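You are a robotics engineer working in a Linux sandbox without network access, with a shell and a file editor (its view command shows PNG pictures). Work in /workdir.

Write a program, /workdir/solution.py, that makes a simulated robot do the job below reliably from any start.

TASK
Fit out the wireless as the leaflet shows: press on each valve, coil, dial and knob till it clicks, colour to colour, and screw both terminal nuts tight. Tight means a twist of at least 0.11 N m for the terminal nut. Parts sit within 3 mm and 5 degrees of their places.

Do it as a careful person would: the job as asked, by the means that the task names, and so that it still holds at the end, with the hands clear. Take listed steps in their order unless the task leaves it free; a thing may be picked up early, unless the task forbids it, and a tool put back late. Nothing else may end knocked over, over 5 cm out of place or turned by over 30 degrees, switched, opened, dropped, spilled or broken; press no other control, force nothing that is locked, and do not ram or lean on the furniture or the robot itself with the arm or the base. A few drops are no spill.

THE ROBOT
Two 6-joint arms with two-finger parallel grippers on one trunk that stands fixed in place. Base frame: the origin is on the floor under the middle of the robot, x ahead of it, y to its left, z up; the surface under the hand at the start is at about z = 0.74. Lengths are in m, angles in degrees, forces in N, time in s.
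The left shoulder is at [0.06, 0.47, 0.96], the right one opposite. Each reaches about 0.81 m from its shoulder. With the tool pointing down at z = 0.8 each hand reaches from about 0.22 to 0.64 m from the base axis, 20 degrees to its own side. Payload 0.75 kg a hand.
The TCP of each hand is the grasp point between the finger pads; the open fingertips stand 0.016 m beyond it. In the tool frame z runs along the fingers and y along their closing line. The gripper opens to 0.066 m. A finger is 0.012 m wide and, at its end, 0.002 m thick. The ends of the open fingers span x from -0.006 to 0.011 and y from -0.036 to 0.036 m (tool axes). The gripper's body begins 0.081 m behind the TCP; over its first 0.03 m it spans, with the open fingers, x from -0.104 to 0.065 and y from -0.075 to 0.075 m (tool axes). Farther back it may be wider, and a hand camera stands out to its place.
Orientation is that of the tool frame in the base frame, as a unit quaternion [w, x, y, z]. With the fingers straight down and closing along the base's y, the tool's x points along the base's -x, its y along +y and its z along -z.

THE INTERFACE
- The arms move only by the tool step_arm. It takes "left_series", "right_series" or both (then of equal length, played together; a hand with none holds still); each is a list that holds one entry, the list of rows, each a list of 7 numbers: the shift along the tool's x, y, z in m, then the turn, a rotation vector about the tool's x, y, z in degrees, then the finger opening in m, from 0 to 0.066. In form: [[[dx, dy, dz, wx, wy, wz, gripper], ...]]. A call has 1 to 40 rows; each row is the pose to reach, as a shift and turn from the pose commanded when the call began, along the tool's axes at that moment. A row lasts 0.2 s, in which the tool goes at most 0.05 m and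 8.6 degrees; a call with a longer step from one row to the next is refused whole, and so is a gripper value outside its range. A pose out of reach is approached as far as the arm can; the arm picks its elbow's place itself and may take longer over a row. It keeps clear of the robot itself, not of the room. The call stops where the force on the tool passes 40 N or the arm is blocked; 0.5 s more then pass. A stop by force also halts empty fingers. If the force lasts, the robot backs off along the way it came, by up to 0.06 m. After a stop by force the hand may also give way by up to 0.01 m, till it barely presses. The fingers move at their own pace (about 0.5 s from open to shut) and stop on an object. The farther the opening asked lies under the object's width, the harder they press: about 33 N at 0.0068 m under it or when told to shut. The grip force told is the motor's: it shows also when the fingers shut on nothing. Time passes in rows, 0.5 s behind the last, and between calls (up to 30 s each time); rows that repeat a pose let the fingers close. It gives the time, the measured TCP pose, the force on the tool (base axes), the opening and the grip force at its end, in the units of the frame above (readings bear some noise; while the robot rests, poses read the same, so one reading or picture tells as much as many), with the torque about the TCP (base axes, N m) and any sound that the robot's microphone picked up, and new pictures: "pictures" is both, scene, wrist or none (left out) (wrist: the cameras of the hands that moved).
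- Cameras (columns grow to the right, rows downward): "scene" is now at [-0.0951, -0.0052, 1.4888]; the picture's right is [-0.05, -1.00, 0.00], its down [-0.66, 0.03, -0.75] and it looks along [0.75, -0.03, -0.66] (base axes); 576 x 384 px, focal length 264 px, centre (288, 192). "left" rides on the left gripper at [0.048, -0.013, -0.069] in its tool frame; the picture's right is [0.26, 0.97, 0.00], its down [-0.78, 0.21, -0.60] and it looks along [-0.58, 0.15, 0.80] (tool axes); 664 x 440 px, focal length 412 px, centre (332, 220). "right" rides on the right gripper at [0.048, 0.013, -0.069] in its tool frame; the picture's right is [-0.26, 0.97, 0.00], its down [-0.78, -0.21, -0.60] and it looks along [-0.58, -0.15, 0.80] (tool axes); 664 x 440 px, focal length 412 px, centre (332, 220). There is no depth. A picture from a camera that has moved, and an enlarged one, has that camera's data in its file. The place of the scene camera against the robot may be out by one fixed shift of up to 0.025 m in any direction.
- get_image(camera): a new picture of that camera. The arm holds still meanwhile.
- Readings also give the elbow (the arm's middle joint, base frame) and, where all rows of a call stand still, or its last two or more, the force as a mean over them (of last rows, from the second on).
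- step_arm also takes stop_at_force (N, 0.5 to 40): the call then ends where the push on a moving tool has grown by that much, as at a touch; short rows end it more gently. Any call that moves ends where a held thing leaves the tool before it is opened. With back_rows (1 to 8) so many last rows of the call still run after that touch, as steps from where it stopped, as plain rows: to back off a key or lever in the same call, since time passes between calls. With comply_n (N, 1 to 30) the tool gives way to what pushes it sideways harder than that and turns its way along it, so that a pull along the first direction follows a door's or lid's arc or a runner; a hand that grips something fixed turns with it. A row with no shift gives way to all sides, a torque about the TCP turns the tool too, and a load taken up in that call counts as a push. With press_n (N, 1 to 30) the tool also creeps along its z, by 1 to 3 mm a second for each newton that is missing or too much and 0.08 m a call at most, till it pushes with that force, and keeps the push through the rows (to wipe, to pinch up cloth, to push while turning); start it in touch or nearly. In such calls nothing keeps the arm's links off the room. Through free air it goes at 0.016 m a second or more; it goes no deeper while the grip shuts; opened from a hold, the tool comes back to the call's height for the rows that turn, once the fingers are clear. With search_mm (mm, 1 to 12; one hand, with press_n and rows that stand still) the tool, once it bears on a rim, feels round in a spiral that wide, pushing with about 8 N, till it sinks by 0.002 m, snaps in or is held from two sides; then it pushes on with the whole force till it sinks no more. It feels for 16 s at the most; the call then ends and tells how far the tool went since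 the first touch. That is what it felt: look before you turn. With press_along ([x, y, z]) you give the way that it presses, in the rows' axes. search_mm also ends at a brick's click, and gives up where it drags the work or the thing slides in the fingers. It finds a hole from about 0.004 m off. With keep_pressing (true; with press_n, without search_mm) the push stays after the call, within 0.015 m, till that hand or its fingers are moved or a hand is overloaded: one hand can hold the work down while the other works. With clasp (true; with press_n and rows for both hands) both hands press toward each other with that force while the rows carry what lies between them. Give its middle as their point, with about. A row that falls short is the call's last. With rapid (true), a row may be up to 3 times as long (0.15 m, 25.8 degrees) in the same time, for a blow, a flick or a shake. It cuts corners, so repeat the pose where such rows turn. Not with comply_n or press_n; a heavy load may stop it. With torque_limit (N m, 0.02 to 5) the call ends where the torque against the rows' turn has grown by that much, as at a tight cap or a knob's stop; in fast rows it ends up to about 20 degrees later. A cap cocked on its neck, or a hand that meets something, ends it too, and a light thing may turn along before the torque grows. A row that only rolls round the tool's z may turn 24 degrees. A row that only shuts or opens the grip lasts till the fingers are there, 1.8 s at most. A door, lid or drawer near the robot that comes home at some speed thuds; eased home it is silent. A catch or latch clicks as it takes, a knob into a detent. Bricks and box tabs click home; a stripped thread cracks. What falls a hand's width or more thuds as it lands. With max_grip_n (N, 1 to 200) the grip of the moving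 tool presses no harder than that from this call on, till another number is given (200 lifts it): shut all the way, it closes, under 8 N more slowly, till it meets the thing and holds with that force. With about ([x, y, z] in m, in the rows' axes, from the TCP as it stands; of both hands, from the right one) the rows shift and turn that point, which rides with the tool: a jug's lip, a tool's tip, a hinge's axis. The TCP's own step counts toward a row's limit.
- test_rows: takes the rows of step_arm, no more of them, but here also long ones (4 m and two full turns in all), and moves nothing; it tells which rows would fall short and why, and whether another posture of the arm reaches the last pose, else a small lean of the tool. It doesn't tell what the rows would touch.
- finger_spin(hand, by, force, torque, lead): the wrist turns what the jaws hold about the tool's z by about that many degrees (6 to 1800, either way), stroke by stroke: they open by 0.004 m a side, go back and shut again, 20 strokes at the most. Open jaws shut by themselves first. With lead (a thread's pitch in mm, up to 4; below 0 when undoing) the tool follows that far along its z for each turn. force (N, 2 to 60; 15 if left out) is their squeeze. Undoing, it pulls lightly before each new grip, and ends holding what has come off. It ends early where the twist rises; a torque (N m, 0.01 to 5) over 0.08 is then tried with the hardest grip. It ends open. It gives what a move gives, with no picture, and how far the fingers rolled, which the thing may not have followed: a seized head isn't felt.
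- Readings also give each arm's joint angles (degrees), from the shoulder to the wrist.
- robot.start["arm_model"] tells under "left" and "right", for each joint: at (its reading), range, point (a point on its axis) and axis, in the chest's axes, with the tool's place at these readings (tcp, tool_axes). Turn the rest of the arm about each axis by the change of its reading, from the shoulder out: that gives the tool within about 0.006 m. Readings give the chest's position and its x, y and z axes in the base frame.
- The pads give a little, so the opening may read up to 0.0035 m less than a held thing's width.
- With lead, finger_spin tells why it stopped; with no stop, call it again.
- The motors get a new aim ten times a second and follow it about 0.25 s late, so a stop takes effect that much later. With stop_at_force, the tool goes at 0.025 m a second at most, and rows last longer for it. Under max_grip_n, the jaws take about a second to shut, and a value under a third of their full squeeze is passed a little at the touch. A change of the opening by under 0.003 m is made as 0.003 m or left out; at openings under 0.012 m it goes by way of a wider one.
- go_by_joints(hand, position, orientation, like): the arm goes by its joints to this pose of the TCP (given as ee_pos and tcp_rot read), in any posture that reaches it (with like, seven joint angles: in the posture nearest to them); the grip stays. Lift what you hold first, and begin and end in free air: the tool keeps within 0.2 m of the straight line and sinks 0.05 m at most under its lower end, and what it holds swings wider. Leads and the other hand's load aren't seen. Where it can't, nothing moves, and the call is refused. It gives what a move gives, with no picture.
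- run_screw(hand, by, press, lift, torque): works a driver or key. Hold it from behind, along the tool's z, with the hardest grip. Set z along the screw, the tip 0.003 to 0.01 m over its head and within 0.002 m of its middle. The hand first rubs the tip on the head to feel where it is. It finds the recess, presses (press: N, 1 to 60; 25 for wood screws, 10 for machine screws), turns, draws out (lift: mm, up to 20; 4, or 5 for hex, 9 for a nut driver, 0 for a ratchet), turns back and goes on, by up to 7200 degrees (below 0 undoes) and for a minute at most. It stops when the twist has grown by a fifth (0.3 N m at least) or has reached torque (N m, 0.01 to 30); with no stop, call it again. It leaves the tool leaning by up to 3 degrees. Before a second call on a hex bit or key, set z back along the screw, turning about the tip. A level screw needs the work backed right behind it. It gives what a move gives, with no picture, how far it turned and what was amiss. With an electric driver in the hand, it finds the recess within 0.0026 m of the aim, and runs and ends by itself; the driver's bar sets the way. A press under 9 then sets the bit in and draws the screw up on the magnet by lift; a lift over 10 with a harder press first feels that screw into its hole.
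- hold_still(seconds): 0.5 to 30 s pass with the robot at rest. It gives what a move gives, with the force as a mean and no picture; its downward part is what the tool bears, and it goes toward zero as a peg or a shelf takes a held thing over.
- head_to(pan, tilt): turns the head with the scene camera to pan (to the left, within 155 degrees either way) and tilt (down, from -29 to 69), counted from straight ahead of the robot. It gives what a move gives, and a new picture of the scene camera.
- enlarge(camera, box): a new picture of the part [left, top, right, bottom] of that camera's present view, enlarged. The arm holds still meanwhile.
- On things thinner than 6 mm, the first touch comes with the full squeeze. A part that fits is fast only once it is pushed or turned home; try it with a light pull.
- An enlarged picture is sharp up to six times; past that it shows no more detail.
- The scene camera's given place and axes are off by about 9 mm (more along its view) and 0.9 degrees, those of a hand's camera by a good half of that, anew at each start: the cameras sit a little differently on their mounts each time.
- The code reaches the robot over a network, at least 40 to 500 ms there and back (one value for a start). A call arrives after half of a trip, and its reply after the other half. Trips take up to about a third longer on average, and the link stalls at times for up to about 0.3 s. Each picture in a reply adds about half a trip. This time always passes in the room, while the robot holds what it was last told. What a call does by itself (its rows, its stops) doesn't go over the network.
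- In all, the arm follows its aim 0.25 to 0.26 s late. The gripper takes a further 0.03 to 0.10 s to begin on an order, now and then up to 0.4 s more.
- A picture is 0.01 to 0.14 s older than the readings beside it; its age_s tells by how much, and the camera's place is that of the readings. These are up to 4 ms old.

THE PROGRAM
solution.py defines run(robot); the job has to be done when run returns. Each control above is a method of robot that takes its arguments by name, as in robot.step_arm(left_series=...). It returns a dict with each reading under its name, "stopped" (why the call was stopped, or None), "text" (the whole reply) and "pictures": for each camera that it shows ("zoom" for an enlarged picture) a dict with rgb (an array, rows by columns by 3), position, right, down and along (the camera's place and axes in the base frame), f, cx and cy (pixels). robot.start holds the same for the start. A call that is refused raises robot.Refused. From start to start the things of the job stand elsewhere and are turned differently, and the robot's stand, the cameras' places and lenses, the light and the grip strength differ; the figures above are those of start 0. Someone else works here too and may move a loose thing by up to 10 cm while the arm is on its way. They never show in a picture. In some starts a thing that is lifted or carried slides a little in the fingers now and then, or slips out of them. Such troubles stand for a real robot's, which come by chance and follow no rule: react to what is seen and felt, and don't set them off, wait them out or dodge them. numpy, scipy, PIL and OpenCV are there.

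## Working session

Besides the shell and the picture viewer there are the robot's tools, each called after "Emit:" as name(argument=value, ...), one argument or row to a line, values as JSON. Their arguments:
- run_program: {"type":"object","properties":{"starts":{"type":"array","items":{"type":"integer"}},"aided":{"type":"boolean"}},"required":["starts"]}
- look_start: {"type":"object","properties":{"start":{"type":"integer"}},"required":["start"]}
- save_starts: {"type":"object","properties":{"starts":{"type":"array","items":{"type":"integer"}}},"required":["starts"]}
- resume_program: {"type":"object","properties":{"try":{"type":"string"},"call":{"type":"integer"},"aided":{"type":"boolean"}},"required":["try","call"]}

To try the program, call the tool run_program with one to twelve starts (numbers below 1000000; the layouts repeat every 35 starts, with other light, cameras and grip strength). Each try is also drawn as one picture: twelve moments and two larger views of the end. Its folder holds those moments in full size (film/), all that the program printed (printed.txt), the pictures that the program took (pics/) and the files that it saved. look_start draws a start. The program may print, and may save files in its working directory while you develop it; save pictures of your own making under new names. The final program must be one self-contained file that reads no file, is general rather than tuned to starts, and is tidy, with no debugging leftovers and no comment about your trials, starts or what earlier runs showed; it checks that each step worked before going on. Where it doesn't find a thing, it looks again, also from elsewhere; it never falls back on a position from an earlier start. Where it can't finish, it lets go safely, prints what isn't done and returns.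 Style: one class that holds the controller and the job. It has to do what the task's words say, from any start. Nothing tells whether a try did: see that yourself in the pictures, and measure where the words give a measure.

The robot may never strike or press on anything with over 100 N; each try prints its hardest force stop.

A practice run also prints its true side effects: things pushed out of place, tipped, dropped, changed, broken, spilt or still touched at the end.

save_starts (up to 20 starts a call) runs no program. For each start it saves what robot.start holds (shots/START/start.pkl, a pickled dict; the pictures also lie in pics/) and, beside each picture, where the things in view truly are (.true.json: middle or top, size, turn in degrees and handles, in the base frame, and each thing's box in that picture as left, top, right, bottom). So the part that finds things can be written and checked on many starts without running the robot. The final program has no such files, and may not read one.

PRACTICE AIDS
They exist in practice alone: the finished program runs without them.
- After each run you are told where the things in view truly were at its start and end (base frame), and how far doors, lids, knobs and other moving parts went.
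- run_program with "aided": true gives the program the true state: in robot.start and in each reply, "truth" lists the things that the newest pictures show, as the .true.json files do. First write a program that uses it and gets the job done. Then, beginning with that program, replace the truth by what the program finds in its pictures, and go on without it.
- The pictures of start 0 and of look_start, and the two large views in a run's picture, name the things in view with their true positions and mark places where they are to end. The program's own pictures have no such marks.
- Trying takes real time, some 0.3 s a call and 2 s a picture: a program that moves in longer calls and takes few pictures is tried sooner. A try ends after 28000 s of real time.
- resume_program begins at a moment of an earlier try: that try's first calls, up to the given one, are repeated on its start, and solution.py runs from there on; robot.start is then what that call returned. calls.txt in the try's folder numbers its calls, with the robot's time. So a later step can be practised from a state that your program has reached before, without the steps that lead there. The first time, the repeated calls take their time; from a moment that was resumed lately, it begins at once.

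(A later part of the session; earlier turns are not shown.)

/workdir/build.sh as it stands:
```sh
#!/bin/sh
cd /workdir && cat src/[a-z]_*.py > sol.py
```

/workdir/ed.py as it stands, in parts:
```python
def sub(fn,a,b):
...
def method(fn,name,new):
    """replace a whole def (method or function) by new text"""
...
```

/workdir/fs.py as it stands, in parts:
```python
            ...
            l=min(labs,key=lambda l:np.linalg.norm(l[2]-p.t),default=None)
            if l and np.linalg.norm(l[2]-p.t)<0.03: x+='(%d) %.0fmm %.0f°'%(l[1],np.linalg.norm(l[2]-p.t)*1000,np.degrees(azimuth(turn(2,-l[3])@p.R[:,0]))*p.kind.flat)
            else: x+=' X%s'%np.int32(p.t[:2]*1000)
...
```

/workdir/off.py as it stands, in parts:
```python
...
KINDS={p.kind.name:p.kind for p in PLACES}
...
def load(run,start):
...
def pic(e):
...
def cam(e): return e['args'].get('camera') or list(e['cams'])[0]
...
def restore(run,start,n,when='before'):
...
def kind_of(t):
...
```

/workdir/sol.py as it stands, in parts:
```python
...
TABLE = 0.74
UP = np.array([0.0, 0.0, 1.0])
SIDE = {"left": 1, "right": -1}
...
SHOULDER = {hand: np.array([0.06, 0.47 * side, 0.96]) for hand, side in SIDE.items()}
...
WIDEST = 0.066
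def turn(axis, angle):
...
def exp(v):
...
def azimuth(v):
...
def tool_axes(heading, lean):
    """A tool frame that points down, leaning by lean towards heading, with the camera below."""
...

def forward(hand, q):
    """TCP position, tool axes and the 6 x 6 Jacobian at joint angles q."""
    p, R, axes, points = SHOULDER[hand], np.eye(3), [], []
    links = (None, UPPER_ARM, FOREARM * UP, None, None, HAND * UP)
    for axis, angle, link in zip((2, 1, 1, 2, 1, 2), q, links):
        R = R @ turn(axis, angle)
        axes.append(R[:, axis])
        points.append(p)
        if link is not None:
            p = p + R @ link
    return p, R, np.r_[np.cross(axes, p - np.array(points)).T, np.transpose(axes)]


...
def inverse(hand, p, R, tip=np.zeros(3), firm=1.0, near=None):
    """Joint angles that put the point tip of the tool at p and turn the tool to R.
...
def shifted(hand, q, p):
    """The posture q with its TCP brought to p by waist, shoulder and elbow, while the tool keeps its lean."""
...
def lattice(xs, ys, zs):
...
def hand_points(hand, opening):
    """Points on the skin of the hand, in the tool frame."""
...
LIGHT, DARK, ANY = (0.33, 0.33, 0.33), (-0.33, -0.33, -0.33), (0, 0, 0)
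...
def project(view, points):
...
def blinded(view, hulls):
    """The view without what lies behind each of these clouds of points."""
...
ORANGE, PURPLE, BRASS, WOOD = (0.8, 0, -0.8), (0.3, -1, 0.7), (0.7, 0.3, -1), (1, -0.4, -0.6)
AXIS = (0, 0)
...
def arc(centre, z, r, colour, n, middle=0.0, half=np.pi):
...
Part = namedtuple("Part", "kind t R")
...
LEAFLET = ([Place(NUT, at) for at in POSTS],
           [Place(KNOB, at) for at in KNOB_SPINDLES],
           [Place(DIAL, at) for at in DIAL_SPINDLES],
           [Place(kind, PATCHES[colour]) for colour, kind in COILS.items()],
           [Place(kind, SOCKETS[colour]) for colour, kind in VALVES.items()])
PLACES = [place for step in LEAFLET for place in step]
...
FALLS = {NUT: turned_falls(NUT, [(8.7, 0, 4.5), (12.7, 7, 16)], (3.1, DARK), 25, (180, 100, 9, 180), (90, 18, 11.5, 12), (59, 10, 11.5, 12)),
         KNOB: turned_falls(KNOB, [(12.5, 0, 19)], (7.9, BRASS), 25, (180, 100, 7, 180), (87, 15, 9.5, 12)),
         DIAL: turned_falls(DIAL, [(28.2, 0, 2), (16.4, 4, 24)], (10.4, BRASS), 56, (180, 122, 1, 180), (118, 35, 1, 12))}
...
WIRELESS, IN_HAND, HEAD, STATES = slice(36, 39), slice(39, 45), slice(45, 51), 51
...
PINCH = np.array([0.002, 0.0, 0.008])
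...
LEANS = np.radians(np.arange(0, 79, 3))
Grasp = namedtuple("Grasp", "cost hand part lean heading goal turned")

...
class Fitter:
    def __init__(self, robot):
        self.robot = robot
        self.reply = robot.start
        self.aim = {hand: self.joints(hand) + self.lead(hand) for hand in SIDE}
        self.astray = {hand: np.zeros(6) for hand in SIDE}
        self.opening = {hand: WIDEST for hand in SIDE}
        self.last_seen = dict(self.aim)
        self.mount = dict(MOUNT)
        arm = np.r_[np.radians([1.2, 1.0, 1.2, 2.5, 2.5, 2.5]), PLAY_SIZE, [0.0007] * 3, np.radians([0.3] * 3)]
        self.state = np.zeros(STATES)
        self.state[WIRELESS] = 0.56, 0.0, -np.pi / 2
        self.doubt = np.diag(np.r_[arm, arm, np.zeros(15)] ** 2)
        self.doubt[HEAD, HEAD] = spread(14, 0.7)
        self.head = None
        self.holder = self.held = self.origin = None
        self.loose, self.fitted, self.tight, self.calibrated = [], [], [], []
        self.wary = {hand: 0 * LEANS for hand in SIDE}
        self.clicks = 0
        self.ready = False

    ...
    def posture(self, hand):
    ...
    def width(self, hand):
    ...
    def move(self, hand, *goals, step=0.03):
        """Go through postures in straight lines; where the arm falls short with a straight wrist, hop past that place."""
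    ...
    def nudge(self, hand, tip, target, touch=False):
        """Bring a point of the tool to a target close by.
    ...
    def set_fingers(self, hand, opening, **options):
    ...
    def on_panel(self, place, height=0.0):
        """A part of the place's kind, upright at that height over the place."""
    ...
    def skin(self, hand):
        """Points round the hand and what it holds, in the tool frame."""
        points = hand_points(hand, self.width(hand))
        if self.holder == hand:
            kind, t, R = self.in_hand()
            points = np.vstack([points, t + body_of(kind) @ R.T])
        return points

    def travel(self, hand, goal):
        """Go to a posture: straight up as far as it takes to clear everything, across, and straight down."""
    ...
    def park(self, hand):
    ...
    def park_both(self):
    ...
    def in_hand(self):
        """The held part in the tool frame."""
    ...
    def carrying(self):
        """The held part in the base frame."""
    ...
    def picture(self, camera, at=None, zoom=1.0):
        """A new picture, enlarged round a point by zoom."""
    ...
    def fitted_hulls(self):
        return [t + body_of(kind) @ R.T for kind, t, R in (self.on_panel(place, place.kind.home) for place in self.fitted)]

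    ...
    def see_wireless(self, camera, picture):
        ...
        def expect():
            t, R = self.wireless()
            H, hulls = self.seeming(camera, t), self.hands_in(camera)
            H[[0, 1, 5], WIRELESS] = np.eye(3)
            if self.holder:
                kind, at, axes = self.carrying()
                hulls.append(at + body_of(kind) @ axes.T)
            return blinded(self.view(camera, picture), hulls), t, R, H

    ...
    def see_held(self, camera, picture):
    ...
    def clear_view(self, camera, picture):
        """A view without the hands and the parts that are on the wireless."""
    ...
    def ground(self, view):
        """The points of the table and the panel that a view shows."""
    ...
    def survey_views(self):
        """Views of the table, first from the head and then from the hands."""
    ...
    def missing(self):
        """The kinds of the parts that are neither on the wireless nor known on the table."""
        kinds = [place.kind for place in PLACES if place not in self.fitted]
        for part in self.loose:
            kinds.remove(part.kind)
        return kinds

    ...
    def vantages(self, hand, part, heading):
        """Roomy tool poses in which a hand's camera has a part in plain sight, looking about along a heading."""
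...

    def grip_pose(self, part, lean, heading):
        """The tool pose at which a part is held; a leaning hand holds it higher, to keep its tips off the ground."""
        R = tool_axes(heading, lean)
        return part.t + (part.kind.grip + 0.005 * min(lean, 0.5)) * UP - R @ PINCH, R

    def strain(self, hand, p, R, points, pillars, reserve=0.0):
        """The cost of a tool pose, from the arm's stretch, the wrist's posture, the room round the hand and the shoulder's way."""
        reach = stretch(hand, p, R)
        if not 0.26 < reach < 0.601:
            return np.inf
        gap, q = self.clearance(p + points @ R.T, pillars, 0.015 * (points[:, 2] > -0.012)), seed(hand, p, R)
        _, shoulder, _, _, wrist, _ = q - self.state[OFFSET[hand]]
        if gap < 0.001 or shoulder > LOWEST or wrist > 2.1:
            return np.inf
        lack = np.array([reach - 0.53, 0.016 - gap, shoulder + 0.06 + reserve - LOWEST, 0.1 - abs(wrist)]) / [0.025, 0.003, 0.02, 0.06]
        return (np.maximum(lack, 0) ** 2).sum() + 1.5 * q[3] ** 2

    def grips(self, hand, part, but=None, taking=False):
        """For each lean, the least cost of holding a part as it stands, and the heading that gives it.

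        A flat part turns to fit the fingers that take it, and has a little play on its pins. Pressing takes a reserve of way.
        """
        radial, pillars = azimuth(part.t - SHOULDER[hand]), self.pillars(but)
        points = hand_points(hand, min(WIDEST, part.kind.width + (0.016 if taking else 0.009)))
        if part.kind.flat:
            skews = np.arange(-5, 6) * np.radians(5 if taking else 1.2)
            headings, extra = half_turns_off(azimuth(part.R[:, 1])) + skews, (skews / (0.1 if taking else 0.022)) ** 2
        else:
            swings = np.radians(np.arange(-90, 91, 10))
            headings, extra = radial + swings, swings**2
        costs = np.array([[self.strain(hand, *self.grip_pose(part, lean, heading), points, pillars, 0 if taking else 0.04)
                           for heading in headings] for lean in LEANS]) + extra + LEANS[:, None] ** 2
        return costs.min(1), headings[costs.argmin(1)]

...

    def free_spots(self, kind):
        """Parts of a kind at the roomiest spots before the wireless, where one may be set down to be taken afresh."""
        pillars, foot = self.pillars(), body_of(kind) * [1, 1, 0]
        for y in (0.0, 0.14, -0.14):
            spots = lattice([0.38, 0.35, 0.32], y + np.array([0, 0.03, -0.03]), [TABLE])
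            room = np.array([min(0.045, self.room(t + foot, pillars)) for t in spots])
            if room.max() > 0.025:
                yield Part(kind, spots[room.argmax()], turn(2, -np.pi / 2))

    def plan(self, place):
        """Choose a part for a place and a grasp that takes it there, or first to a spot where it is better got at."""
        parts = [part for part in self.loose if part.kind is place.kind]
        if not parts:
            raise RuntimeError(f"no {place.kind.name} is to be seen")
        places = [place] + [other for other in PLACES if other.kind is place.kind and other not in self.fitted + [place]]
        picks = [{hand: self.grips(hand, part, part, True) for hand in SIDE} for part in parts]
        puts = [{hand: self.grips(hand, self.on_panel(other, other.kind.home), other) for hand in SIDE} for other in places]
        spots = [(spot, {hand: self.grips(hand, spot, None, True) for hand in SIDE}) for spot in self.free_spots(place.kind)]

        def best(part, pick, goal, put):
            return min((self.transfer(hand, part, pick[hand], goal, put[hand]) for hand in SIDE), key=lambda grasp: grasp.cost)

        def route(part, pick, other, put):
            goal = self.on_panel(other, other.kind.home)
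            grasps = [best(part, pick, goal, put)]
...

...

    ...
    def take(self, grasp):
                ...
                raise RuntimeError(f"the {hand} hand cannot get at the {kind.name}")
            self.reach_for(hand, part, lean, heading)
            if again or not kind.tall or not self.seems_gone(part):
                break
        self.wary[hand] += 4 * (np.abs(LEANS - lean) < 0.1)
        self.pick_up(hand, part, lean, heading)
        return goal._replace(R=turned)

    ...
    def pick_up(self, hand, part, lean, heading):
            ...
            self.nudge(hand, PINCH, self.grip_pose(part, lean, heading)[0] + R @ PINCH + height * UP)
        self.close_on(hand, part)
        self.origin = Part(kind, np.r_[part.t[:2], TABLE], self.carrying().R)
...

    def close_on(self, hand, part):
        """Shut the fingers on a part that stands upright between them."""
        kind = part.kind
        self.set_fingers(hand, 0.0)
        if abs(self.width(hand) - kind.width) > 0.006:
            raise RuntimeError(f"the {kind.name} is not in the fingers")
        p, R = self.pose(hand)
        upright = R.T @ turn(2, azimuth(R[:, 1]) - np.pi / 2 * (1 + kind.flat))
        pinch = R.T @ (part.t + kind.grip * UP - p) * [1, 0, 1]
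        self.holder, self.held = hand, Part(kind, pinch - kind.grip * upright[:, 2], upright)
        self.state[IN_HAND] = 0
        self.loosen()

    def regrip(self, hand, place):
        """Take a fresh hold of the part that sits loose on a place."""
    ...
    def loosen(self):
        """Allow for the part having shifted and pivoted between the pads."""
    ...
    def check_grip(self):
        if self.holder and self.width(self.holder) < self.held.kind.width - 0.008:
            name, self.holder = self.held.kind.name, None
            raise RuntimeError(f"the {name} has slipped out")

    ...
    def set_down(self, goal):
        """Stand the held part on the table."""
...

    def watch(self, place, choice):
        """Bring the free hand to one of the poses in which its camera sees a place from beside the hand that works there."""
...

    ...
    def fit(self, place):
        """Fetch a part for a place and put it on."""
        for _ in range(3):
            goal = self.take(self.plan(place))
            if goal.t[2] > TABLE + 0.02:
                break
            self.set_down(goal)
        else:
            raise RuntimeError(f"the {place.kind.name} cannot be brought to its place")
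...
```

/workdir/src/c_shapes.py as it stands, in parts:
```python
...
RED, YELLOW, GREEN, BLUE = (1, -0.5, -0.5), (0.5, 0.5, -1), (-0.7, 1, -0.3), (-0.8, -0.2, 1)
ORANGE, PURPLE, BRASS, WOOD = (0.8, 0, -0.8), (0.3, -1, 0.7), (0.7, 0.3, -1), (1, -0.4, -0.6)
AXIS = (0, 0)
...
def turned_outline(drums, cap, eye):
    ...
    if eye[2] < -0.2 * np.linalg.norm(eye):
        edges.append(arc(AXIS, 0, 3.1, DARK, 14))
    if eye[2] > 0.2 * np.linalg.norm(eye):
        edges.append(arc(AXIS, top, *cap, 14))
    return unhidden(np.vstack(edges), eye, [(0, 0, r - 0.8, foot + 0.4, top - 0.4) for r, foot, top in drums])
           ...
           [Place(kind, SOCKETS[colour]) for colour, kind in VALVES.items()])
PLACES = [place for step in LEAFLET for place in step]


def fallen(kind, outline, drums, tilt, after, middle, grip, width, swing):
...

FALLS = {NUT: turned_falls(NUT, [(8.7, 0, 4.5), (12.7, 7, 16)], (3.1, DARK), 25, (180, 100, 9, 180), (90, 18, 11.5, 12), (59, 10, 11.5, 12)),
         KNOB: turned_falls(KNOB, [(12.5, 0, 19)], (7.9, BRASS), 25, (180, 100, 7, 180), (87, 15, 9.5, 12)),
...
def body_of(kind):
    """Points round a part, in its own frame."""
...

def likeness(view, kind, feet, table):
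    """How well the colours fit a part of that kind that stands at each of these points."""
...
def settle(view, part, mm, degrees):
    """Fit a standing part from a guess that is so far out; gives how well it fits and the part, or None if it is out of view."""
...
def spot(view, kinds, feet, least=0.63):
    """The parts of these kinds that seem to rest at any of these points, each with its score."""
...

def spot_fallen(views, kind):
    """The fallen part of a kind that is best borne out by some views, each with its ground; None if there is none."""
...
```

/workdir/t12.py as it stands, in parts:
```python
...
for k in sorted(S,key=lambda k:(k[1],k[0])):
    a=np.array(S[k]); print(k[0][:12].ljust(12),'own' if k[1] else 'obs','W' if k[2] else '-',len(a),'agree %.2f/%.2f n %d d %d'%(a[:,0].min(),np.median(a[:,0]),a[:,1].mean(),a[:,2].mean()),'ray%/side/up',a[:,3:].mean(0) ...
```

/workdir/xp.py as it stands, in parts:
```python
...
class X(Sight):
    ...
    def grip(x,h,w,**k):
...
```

```bash
cd /workdir; python - <<'E'
from ed import *
method('c','spot_fallen','''
def best_spotted(views, kinds, near):
    """The part of any of these kinds that is best borne out by views, each with its ground, and lies least far from a point; or None."""
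    guesses = [guess for view, feet in views if len(feet) > 50 for guess in spot(view, kinds, feet, 0.56)]
    scored = [(0.52, None)]
    for _, guess in sorted(guesses, key=lambda guess: -guess[0]):
        if len(scored) < 30 and not any(part.kind is guess.kind and np.linalg.norm(guess.t - part.t) < 0.008
                                        and guess.R[:, 0] @ part.R[:, 0] > 0.99 for _, part in scored[1:]):
            seen = sorted(agree for agree, _ in filter(None, (settle(view, guess, 4, 5) for view, _ in views)))[-4:]
            scored.append(((sum(seen) + 0.4) / (len(seen) + 1) - 0.3 * np.linalg.norm((guess.t - near)[:2]), guess))
    best_spotted.scored = scored
    return max(scored, key=lambda pair: pair[0])[1]
''')
sub('c','''PLACES = [place for step in LEAFLET for place in step]
''','''PLACES = [place for step in LEAFLET for place in step]
UPRIGHT = {place.kind.name: place.kind for place in PLACES}
''')
sub('c','''def likeness(view''','''def hull_of(part):
    """Points round a part, in the base frame."""
    return part.t + body_of(part.kind) @ part.R.T


def likeness(view''')
sub('e','''        return [t + body_of(kind) @ R.T for kind, t, R in (self.on_panel(place, place.kind.home) for place in self.fitted)]''','''        return [hull_of(self.on_panel(place, place.kind.home)) for place in self.fitted]''')
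sub('e','''                kind, at, axes = self.carrying()
                hulls.append(at + body_of(kind) @ axes.T)
''','''                hulls.append(hull_of(self.carrying()))
''')
sub('d','''            kind, t, R = self.in_hand()
            points = np.vstack([points, t + body_of(kind) @ R.T])
''','''            points = np.vstack([points, hull_of(self.in_hand())])
''')
sub('f','kinds.remove(part.kind)','kinds.remove(UPRIGHT[part.kind.name])')
method('f','survey','''
    def search(self, views, kinds, near, within):
        """Add the part of one of these kinds that the views show within a distance of a point, if there is one; gives it."""
        known, grounds = [hull_of(part) for part in self.loose], map(self.ground, views)
        grounds = [feet[(cdist(feet, [near])[:, 0] < within) & (cdist(feet, [*SHOULDER.values()]).min(1) < 0.8)] for feet in grounds]
        part = best_spotted([(blinded(view, known), feet) for view, feet in zip(views, grounds)], kinds, near)
        self.loose += [part] * (part is not None)
        return part

    def survey(self):
        """Find all the loose parts anew; those that are not found standing are sought lying near the last grip."""
        self.park_both()
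        kinds, before, found, views = {place.kind for place in PLACES if place not in self.fitted}, self.loose, [], []
        for view in self.survey_views():
            views.append(view)
            found += spot(view, kinds, self.ground(view))
            self.loose = []
            for _, part in sorted(found, key=lambda scored: -scored[0]):
                if part.kind in self.missing() and all(np.linalg.norm(part.t - other.t) > 0.022 for other in self.loose):
                    self.loose.append(part)
            if len(views) >= 3 and not self.missing():
                break
        if self.last_grip is not None:
            for kind in self.missing():
                lying = [part.t for part in before if part.kind.fall and part.kind.name == kind.name]
                self.search(views, FALLS[kind], (lying or [self.last_grip])[0], 0.4)
            for part in self.loose:
                if part.kind.fall or not any(old.kind is part.kind and np.linalg.norm(old.t - part.t) < 0.012 for old in before):
                    self.examine(part)

    def examine(self, part):
        """Look from close by at how a part rests; gives it as it is now seen, or None."""
        hand, kind = min(SIDE, key=lambda hand: np.linalg.norm(part.t - SHOULDER[hand])), UPRIGHT[part.kind.name]
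        others, guess, views = [other for other in self.loose if other is not part], part._replace(kind=kind), []
        self.loose, self.opening[hand] = others + [guess], WIDEST
        for pose in self.vantages(hand, guess, azimuth(part.t - SHOULDER[hand]))[:3]:
            self.travel(hand, inverse(hand, *pose))
            views.append(self.clear_view(hand, self.picture(hand)))
        self.park(hand)
        self.loose = others
        return self.search(views, [kind] + FALLS[kind], part.t, 0.07)
''')
sub('d','self.holder = self.held = self.origin = None','self.holder = self.held = self.origin = self.last_grip = None')
E
./build.sh
cat > fc.py <<'E'
"""close-view discrimination"""
from fd import *
import sys
LAB=pickle.load(open('LAB.pkl','rb'))
def show(kind,lab=None):
    S=sorted(best_spotted.scored[1:],key=lambda s:-s[0]); x=''
    for s,p in S[:3]:
        x+=' | %.2f %s'%(s,'UP' if p.kind is kind else 'p%d'%FALLS[kind].index(p.kind))
        if lab is not None: x+=' %.0fmm %.0f°'%(np.linalg.norm(lab[2]-p.t)*1000,np.degrees(azimuth(turn(2,-lab[3])@p.R[:,0]))*p.kind.flat)
    return x
if sys.argv[1]=='fallen':
  for st in LAB:
    V=[(f,v) for n,cm,ph,f,v in views(st) if ph=='close']
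    for l in LAB[st]:
        c=l[2]+0.01*UP; vs=sorted([(np.linalg.norm(project(v,c)-v.c),k) for k,(f,v) in enumerate(V)])[:2]; vs=[V[k] for d,k in vs if d<150]
        if not vs: continue
        f=vs[0][0]; f.loose=[]; kind=KINDS[l[0]]; t0=time.time()
        f.search([v for _,v in vs],[kind]+FALLS[kind],l[2],0.07)
        if 'valve' in l[0] or 'coil' in l[0]:
            s,p=max(best_spotted.scored,key=lambda s:s[0])
            if p and p.kind.fall and abs(azimuth(turn(2,-l[3])@p.R[:,0]))<0.1 and s>0.57: continue
        print(st,l[0],'p%d'%l[1],len(vs),show(kind,l),'%.0fs'%(time.time()-t0),flush=True)
else:
  for st in (71,73,76,77,80,53):
    L=load(36,st); M={}
    for e in L:
        if 'inspect' in e['by'] and e['cams']:
            f=restore(36,st,e['n']); c=cam(e); v=f.clear_view(c,pic(e)); part=min(f.loose,key=lambda p:np.linalg.norm(project(v,p.t+0.02*UP)-v.c))
            f.loose=[p for p in f.loose if p is not part]; f.search([v],[part.kind]+FALLS[part.kind],part.t,0.07)
            up=max([s for s,p in best_spotted.scored[1:] if p.kind is part.kind],default=0); dn=max([s for s,p in best_spotted.scored[1:] if p.kind is not part.kind],default=0)
            M.setdefault(part.kind.name.split()[-1],[]).append('%.2f/%.2f'%(up,dn))
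    print(st,M,flush=True)
E
(python fc.py fallen > o1.txt 2>&1 &  python fc.py up > o2.txt 2>&1; wait); cat o1.txt o2.txt
```

```text
0 red valve p0 2  | 0.55 p0 5mm 1° 0s
0 yellow valve p0 2  | 0.54 p0 3mm -1° 0s
0 blue valve p0 2  | 0.52 p0 9mm 1° 0s
1 red valve p0 2  | 0.56 p0 2mm 0° 0s
2 red valve p0 2  | 0.55 p0 2mm 3° 0s
2 yellow valve p0 2  | 0.57 p0 0mm -0° 0s
2 dial p0 2  | 0.66 p0 2mm -0° | 0.46 p0 51mm -0° 1s
2 knob p0 2  | 0.61 p0 1mm -0° 0s
2 knob p1 2  | 0.69 p1 2mm 0° | 0.67 UP 48mm 0° | 0.59 p1 2mm -178° 1s
3 green valve p0 2  0s
3 knob p1 2  | 0.56 p1 1mm 1° | 0.51 p1 1mm -180° 0s
4 purple coil p0 2  0s
4 knob p1 2  | 0.64 p1 3mm -179° | 0.62 p1 1mm 1° | 0.55 p1 2mm 90° 1s
5 red valve p0 2  | 0.55 p0 1mm -1° 0s
5 green valve p0 2  | 0.52 p0 2mm -1° 0s
5 knob p1 2  | 0.67 p1 3mm 0° | 0.55 p1 3mm 179° | 0.53 p1 7mm -97° 0s
6 orange coil p0 2  0s
6 dial p1 2  | 0.65 p1 2mm -1° | 0.50 p1 12mm -61° 2s
6 knob p1 2  | 0.61 p1 1mm 1° | 0.61 p1 3mm -179° | 0.55 p1 7mm 97° 1s
6 terminal nut p0 2  | 0.62 p0 1mm -0° | 0.54 UP 6mm -0° | 0.51 p2 5mm 122° 0s
7 yellow valve p0 2  | 0.54 p0 3mm -1° 0s
7 green valve p0 2  | 0.56 p0 6mm 1° 1s
7 blue valve p0 2  | 0.55 p0 3mm -0° 0s
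7 knob p1 2  | 0.65 p1 3mm 179° | 0.65 UP 62mm -0° | 0.62 p1 1mm -0° 1s
71 {'nut': ['0.59/0.00', '0.59/0.00'], 'knob': ['0.61/0.00', '0.60/0.00', '0.59/0.48', '0.60/0.48'], 'dial': ['0.61/0.00', '0.60/0.00'], 'coil': ['0.52/0.00', '0.54/0.00'], 'valve': ['0.60/0.00', '0.60/0.00', '0.60/0.00', '0.60/0.48']}
73 {'nut': ['0.57/0.00', '0.59/0.00', '0.58/0.00'], 'knob': ['0.59/0.00', '0.57/0.00', '0.59/0.00', '0.59/0.49'], 'dial': ['0.56/0.00', '0.58/0.00'], 'coil': ['0.54/0.00', '0.55/0.00'], 'valve': ['0.59/0.00', '0.60/0.00', '0.61/0.00', '0.60/0.00', '0.61/0.48']}
76 {'nut': ['0.58/0.00', '0.57/0.00', '0.58/0.00'], 'knob': ['0.59/0.00', '0.57/0.50', '0.60/0.48', '0.57/0.00'], 'dial': ['0.59/0.00', '0.59/0.00'], 'coil': ['0.56/0.00', '0.55/0.00'], 'valve': ['0.60/0.00', '0.59/0.00', '0.60/0.00', '0.60/0.00']}
77 {'nut': ['0.57/0.00', '0.55/0.00', '0.55/0.00', '0.55/0.00'], 'knob': ['0.56/0.00', '0.57/0.00', '0.55/0.00', '0.57/0.00'], 'dial': ['0.57/0.00', '0.56/0.00'], 'coil': ['0.51/0.00', '0.56/0.00'], 'valve': ['0.58/0.00', '0.58/0.00', '0.58/0.00', '0.60/0.48']}
80 {'nut': ['0.58/0.00', '0.57/0.00', '0.57/0.00'], 'knob': ['0.59/0.00', '0.60/0.00', '0.60/0.00', '0.58/0.00'], 'dial': ['0.59/0.00', '0.60/0.00'], 'coil': ['0.53/0.00', '0.51/0.00'], 'valve': ['0.61/0.00', '0.60/0.00', '0.60/0.00', '0.60/0.00']}
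53 {'nut': ['0.57/0.00', '0.59/0.00'], 'knob': ['0.58/0.00', '0.59/0.00', '0.60/0.00', '0.59/0.00'], 'dial': ['0.59/0.00', '0.58/0.00'], 'coil': ['0.53/0.00', '0.54/0.00'], 'valve': ['0.61/0.00', '0.60/0.00', '0.60/0.00', '0.61/0.00']}
```

```bash
cd /workdir; python - <<'E'
from ed import *
sub('c','scored = [(0.52, None)]','scored = [(0.48, None)]')
sub('c','edges.append(arc(AXIS, 0, 3.1, DARK, 14))','edges.append(arc(AXIS, 0, 3.1, HOLE, 18))')
sub('c','edges.append(arc(AXIS, top, *cap, 14))','edges.append(arc(AXIS, top, *cap, 18))')
sub('c','(3.1, DARK), 25','(3.1, HOLE), 25')
sub('c','ORANGE, PURPLE, BRASS, WOOD = (0.8, 0, -0.8), (0.3, -1, 0.7), (0.7, 0.3, -1), (1, -0.4, -0.6)','ORANGE, PURPLE, BRASS, WOOD, HOLE = (0.8, 0, -0.8), (0.3, -1, 0.7), (0.7, 0.3, -1), (1, -0.4, -0.6), (-1, 0, 0.5)')

method('g','grip_pose','''
    def hold_on(self, part, lean, heading):
        """The point of a standing part that is pinched, and the tool's axes; a leaning hand holds higher, to keep its tips off the ground."""
        return (part.kind.grip + 0.005 * min(lean, 0.5)) * UP, tool_axes(heading, lean)
''')
sub('g','''    def strain(self''','''    def grip_pose(self, part, pinch, R):
        """The tool pose at which the pads meet at a point of a part."""
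        return part.t + part.R @ pinch - R @ PINCH, R

    def strain(self''')
sub('g','''self.strain(hand, *self.grip_pose(part, lean, heading), points, pillars, 0 if taking else 0.04)
                           for heading in headings]''','''self.strain(hand, *self.grip_pose(part, *self.hold_on(part, lean, heading)), points, pillars, 0 if taking else 0.04)
                           for heading in headings]''')
method('g','free_spots','''
    def free_spots(self, kind, areas):
        """Parts of a kind at the roomiest spot of each area, where one may be set down to be taken afresh."""
        pillars, foot = self.pillars(), body_of(kind) * [1, 1, 0]
        for x, y in areas:
            spots = lattice(x + np.array([0.03, 0, -0.03]), y + np.array([0, 0.03, -0.03]), [TABLE])
            room = np.array([min(0.045, self.room(t + foot, pillars)) for t in spots])
            if room.max() > 0.025:
                yield Part(kind, spots[room.argmax()], turn(2, -np.pi / 2))

    def righting(self, hand, part):
        """The cost of standing a fallen part up, the tool's axes as it is gripped, and the pinch and axes as it is first let go.

        Where it cannot be turned as it lies, it is first laid where it can.
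        """
        kind, (pinch, axis, swings, tip, rise) = part.kind, part.kind.fall
        points, pillars = hand_points(hand, min(WIDEST, kind.width + 0.016)), self.pillars(part)
        holds = [tool_axes(side, lean) for side in (np.pi / 2, -np.pi / 2) for lean in np.radians(np.arange(-55, 76, 5))]

        def costs(at, axes):
            return [self.strain(hand, at - axes @ R @ PINCH, axes @ R, points, pillars) + 1 - (axes @ R)[2, 2] ** 2 for R in holds]

        swung = [part.R @ exp(np.multiply(axis, swing)) for swing in swings]
        picks = np.array([costs(part.t + part.R @ pinch + LIFT, axes) for axes in swung]) + kind.flat * (np.c_[list(swings)] / 0.25) ** 2
        spots = [spot.t for spot in self.free_spots(UPRIGHT[kind.name], FRONT + SIDES) if spot.t[1] * SIDE[hand] > -0.05]
        spots = [(t, turn(2, heading)) for t in spots for heading in np.arange(12) * np.pi / 6]
        ends = [(t + rise * UP + R @ turn(0, tip) @ LIFT, R @ turn(0, tip)) for t, R in spots]
        ends += [(t + pinch[2] * UP + LIFT, R) for t, R in spots if self.room(hull_of(Part(kind, t - R @ pinch, R)), pillars) > 0.02]
        puts = np.reshape([costs(*end) for end in ends], (-1, len(holds)))
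        turned, laid = puts[:len(spots)], puts[len(spots):]
        laid += (laid + turned.min(0, initial=np.inf)).min(1, keepdims=True) + 12
        total = picks[:, None] + puts
        if UPRIGHT[kind.name].flat:
            total[np.abs(swings) > 0.01, :len(spots)] = np.inf
        if not np.isfinite(total).any():
            return np.inf, None, None
        swing, end, hold = np.unravel_index(total.argmin(), total.shape)
        return total.min(), swung[swing] @ holds[hold], (ends[end][0], ends[end][1] @ holds[hold])
''')
sub('g','for spot in self.free_spots(place.kind)]','for spot in self.free_spots(place.kind, FRONT)]')
sub('d','Grasp = namedtuple','''LIFT = 0.0025 * UP
FRONT, SIDES = [(0.35, 0.0), (0.35, 0.14), (0.35, -0.14)], [(x, y * side) for x, y in ((0.37, 0.26), (0.47, 0.28), (0.47, 0.39)) for side in (1, -1)]
Grasp = namedtuple''')
sub('h','''            self.reach_for(hand, part, lean, heading)
''','''            self.reach_for(hand, part, *self.hold_on(part, lean, heading))
''')
sub('h','self.pick_up(hand, part, lean, heading)\n        return','self.pick_up(hand, part, *self.hold_on(part, lean, heading))\n        return')
method('h','reach_for','''
    def reach_for(self, hand, part, pinch, R):
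        """Bring the open hand over a part."""
        p, kind = self.grip_pose(part, pinch, R)[0], part.kind
        self.opening[hand], self.last_grip = min(WIDEST, kind.width + 0.016), part.t
        self.travel(hand, inverse(hand, p + (kind.pillars[0][2] / 1000 - kind.grip + 0.025) * way_up(R), R))
''')
method('h','pick_up','''
    def pick_up(self, hand, part, pinch, R):
        """Lower the hand round the part under it, by sight, and lift that."""
        p, kind = self.grip_pose(part, pinch, R)[0], part.kind
        self.loose = [other for other in self.loose if other is not part]
        self.move(hand, inverse(hand, p + 0.013 * way_up(R), R, near=self.posture(hand)), step=0.006)
        for height in (0.005, 0.0):
            agree, seen = settle(self.view(hand, self.picture(hand)), part, 3, 5) or (0, None)
            if seen and agree < (0.2 if kind.tall or kind.fall else 0.35):
                raise RuntimeError(f"the {kind.name} is no longer where it was")
            if agree > 0.5:
                part = seen
            self.nudge(hand, PINCH, part.t + part.R @ pinch + height * way_up(R))
        self.close_on(hand, part)
        self.origin = Part(kind, np.r_[part.t[:2], TABLE], self.carrying().R)
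        self.move(hand, shifted(hand, self.posture(hand), self.pose(hand)[0] + 0.02 * UP), step=0.006)
        self.check_grip()
        self.see_held(hand, self.picture(hand))
''')
method('h','close_on','''
    def close_on(self, hand, part):
        """Shut the fingers on a part that rests between them."""
        kind = part.kind
        self.set_fingers(hand, 0.0)
        if abs(self.width(hand) - kind.width) > 0.006:
            raise RuntimeError(f"the {kind.name} is not in the fingers")
        p, R = self.pose(hand)
        axes = part.R if kind.fall else turn(2, azimuth(R[:, 1]) - np.pi / 2 * (1 + kind.flat))
        pinch = np.array(kind.fall.pinch) if kind.fall else kind.grip * UP
        self.holder, self.held = hand, Part(kind, R.T @ (part.t + axes @ pinch - p) * [1, 0, 1] - R.T @ axes @ pinch, R.T @ axes)
        self.state[IN_HAND] = 0
        self.loosen()
''')
sub('h','''            name, self.holder = self.held.kind.name, None
            raise RuntimeError(f"the {name} has slipped out")''','''            self.last_grip, self.holder = self.carrying().t, None
            raise RuntimeError(f"the {self.held.kind.name} has slipped out")''')
sub('h','''    def watch(self''','''    def stand_up(self, part):
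        """Turn a fallen part over, step by step, till it is seen to stand."""
        for _ in range(5):
            hand = min(SIDE, key=lambda hand: np.linalg.norm(part.t - SHOULDER[hand]))
            cost, R, end = self.righting(hand, part)
            if cost == np.inf:
                raise RuntimeError(f"the fallen {part.kind.name} cannot be got at")
            pinch = part.kind.fall.pinch + LIFT
            self.reach_for(hand, part, pinch, R)
            self.pick_up(hand, part, pinch, R)
            kind, t, axes = self.in_hand()
            self.set_down(Part(kind, end[0] + end[1] @ (t - PINCH), end[1] @ axes))
            part = self.examine(self.loose[-1])
            if part is None:
                raise RuntimeError(f"the {kind.name} is not where it was put")
            if not part.kind.fall:
                return
        raise RuntimeError(f"the {kind.name} does not stand up")

    def watch(self''')
sub('h','''        """Fetch a part for a place and put it on."""
''','''        """Fetch a part for a place and put it on."""
        if not any(part.kind is place.kind for part in self.loose):
            for part in self.loose:
                if part.kind.name == place.kind.name:
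                    self.stand_up(part)
                    break
''')
sub('a','def forward(hand, q):','''def way_up(R):
    """The way up along the pads of a tool with these axes."""
    return UP - R[2, 1] * R[:, 1]


def forward(hand, q):''')
E
./build.sh
cat > fp.py <<'E'
"""offline: plan righting for the labelled fallen parts, others upright at their first places"""
from fd import *
import sys
LAB=pickle.load(open('LAB.pkl','rb'))
for st in map(int,sys.argv[1:]):
    f=[f for n,cm,ph,f,v in views(st)][0]; T0=[t for t in load(37,st)[10]['truth'] if kind_of(t)]
    for l in LAB[st]:
        kind=KINDS[l[0]]; part=Part(FALLS[kind][l[1]],l[2],turn(2,l[3])); k=[i for i,p in enumerate(PLACES) if p.kind is kind][0]
        f.fitted=PLACES[:k]; names=[p.kind.name for p in PLACES[k:]]; names.remove(kind.name); f.loose=[part]
        for t in T0:
            if kind_of(t).name in names and np.linalg.norm(t['centre'][:2]-(part.t+part.R@part.kind.fall.pinch)[:2])>0.045:
                names.remove(kind_of(t).name); f.loose.append(Part(kind_of(t),np.r_[t['centre'][:2],TABLE],turn(2,np.radians(t['yaw']))))
        hand='left' if part.t[1]>0 else 'right'; t0=time.time(); c,R,end=f.righting(hand,part); x=''
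        if R is not None:
            turned=np.degrees(np.arccos(np.clip((end[1]@R.T)[2,2],-1,1)))
            x='side %.0f lean %.0f -> lean %.0f turned %.0f at %s'%(np.degrees(np.arcsin(R[2,1])),np.degrees(np.arccos(-R[2,2])),np.degrees(np.arccos(-end[1][2,2])),turned,np.int32(end[0]*1000))
        print(st,l[0],l[1],np.int32(part.t[:2]*1000),'reach %.2f'%np.linalg.norm((part.t+part.R@part.kind.fall.pinch-SHOULDER[hand])[:2]),'axis %.0f'%np.degrees(azimuth(turn(2,-azimuth(part.t-SHOULDER[hand]))@part.R[:,1])),'cost %.0f'%c,x,'%.0fs'%(time.time()-t0),flush=True)
E
(python fp.py 0 1 2 3 > o1.txt 2>&1 &  python fp.py 4 5 6 7 > o2.txt 2>&1; wait); cat o1.txt o2.txt
```

```text
0 red valve 0 [ 611 -430] reach 0.53 axis 126 cost 6 side -24 lean 26 -> lean 77 turned 87 at [378  -2 800] 1s
0 yellow valve 0 [ 648 -330] reach 0.61 axis -85 cost 4 side 24 lean 26 -> lean 77 turned 87 at [378  -2 800] 1s
0 green valve 0 [ 558 -313] reach 0.56 axis 39 cost 7 side 0 lean 10 -> lean 77 turned 87 at [ 467 -281  800] 1s
0 blue valve 0 [ 628 -383] reach 0.56 axis 114 cost 1 side 0 lean 20 -> lean 67 turned 87 at [378  -2 800] 1s
1 red valve 0 [ 561 -365] reach 0.47 axis 149 cost 2 side -12 lean 19 -> lean 72 turned 87 at [378  -2 800] 1s
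1 yellow valve 0 [ 715 -336] reach 0.69 axis -62 cost inf  1s
1 green valve 0 [ 553 -267] reach 0.52 axis 109 cost 42 side -24 lean 31 -> lean 20 turned 24 at [ 400 -260  760] 1s
1 blue valve 0 [ 663 -374] reach 0.57 axis -153 cost 1 side 0 lean 15 -> lean 72 turned 87 at [378  -2 800] 1s
1 orange coil 0 [587 182] reach 0.60 axis -180 cost inf  1s
2 red valve 0 [ 466 -368] reach 0.39 axis -134 cost 2 side 0 lean 10 -> lean 77 turned 87 at [ 398 -262  800] 1s
2 yellow valve 0 [ 612 -281] reach 0.54 axis -155 cost inf  1s
2 green valve 0 [ 502 -249] reach 0.53 axis -28 cost inf  1s
2 blue valve 0 [ 625 -377] reach 0.58 axis 86 cost 2 side -12 lean 16 -> lean 77 turned 87 at [ 467 -281  800] 1s
2 orange coil 0 [617 267] reach 0.59 axis -161 cost 1 side 0 lean 30 -> lean 60 turned 90 at [497 281 777] 1s
2 purple coil 0 [499 273] reach 0.48 axis 31 cost 5 side 0 lean 30 -> lean 60 turned 90 at [497 390 770] 1s
2 dial 0 [607 320] reach 0.57 axis 105 cost 0 side -0 lean 25 -> lean 33 turned 58 at [401 258 767] 1s
2 knob 0 [ 332 -274] reach 0.34 axis 54 cost 2 side 0 lean 30 -> lean 50 turned 80 at [ 368 -232  754] 1s
2 knob 1 [ 417 -345] reach 0.38 axis -83 cost 2 side 12 lean 27 -> lean 47 turned 72 at [ 497 -420  753] 1s
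3 red valve 0 [ 554 -351] reach 0.55 axis 37 cost 13 side 0 lean 5 -> lean 5 turned 0 at [ 400 -260  760] 1s
3 yellow valve 0 [ 651 -346] reach 0.60 axis -93 cost 27 side -12 lean 32 -> lean 30 turned 12 at [ 400 -260  760] 1s
3 green valve 0 [ 522 -287] reach 0.48 axis 115 cost 2 side -12 lean 16 -> lean 77 turned 87 at [378  -2 800] 1s
3 blue valve 0 [ 566 -437] reach 0.49 axis -110 cost 1 side 0 lean 10 -> lean 77 turned 87 at [ 497 -281  800] 1s
3 orange coil 0 [569 289] reach 0.54 axis 168 cost 1 side 0 lean 30 -> lean 60 turned 90 at [467 281 777] 1s
3 purple coil 0 [656 394] reach 0.60 axis 54 cost 15 side 0 lean 25 -> lean 25 turned 0 at [400 260 752] 1s
3 knob 1 [199  24] reach 0.47 axis 87 cost inf  1s
4 yellow valve 0 [ 709 -266] reach 0.71 axis 48 cost 22 side -24 lean 50 -> lean 45 turned 24 at [ 380 -140  760] 1s
4 blue valve 0 [ 619 -462] reach 0.59 axis -55 cost 5 side 24 lean 26 -> lean 77 turned 87 at [378  -2 800] 1s
4 purple coil 0 [874 326] reach 0.83 axis 83 cost inf  1s
4 knob 1 [ 347 -315] reach 0.33 axis -178 cost 13 side 0 lean 10 -> lean 10 turned 0 at [380   0 755] 1s
5 red valve 0 [ 580 -400] reach 0.51 axis -116 cost 2 side 0 lean 30 -> lean 57 turned 87 at [ 372 -260  800] 1s
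5 yellow valve 0 [ 602 -263] reach 0.58 axis -91 cost 2 side 12 lean 16 -> lean 77 turned 87 at [ 497 -390  800] 1s
5 green valve 0 [ 482 -318] reach 0.41 axis -164 cost 1 side 0 lean 10 -> lean 77 turned 87 at [ 497 -420  800] 1s
5 knob 1 [450 207] reach 0.47 axis 88 cost 1 side 0 lean 30 -> lean 42 turned 72 at [397 261 753] 1s
6 red valve 0 [ 567 -430] reach 0.50 axis -107 cost 1 side 0 lean 10 -> lean 77 turned 87 at [ 467 -281  800] 1s
6 yellow valve 0 [ 673 -269] reach 0.64 axis 105 cost 17 side -12 lean 16 -> lean 77 turned 87 at [ 467 -281  800] 1s
6 green valve 0 [ 592 -314] reach 0.59 axis -36 cost 9 side 24 lean 26 -> lean 77 turned 87 at [ 467 -281  800] 1s
6 blue valve 0 [ 665 -405] reach 0.64 axis -39 cost 15 side 12 lean 32 -> lean 30 turned 12 at [ 400 -260  760] 1s
6 orange coil 0 [904 324] reach 0.86 axis -155 cost inf  1s
6 purple coil 0 [613 419] reach 0.56 axis 97 cost 3 side 0 lean 30 -> lean 60 turned 90 at [378   2 770] 1s
6 dial 1 [477 236] reach 0.47 axis 65 cost 1 side 0 lean 35 -> lean 48 turned 83 at [342 258 757] 1s
6 knob 1 [ 508 -224] reach 0.51 axis -133 cost inf  1s
6 terminal nut 0 [360 383] reach 0.31 axis 106 cost 1 side 0 lean 35 -> lean 45 turned 80 at [437 281 754] 1s
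7 red valve 0 [ 568 -429] reach 0.52 axis -82 cost 1 side 0 lean 10 -> lean 77 turned 87 at [378  -2 800] 1s
7 yellow valve 0 [ 664 -324] reach 0.58 axis -174 cost inf  1s
7 green valve 0 [ 580 -339] reach 0.52 axis -119 cost 1 side 0 lean 10 -> lean 77 turned 87 at [378  -2 800] 1s
7 blue valve 0 [ 738 -374] reach 0.67 axis 114 cost 7 side -24 lean 31 -> lean 67 turned 87 at [378  -2 800] 1s
7 orange coil 0 [697 350] reach 0.65 axis 54 cost 17 side 0 lean 35 -> lean 35 turned 0 at [400 260 752] 1s
7 knob 1 [ 450 -261] reach 0.44 axis 118 cost 1 side 0 lean 25 -> lean 47 turned 72 at [ 372 -258  753] 1s
```

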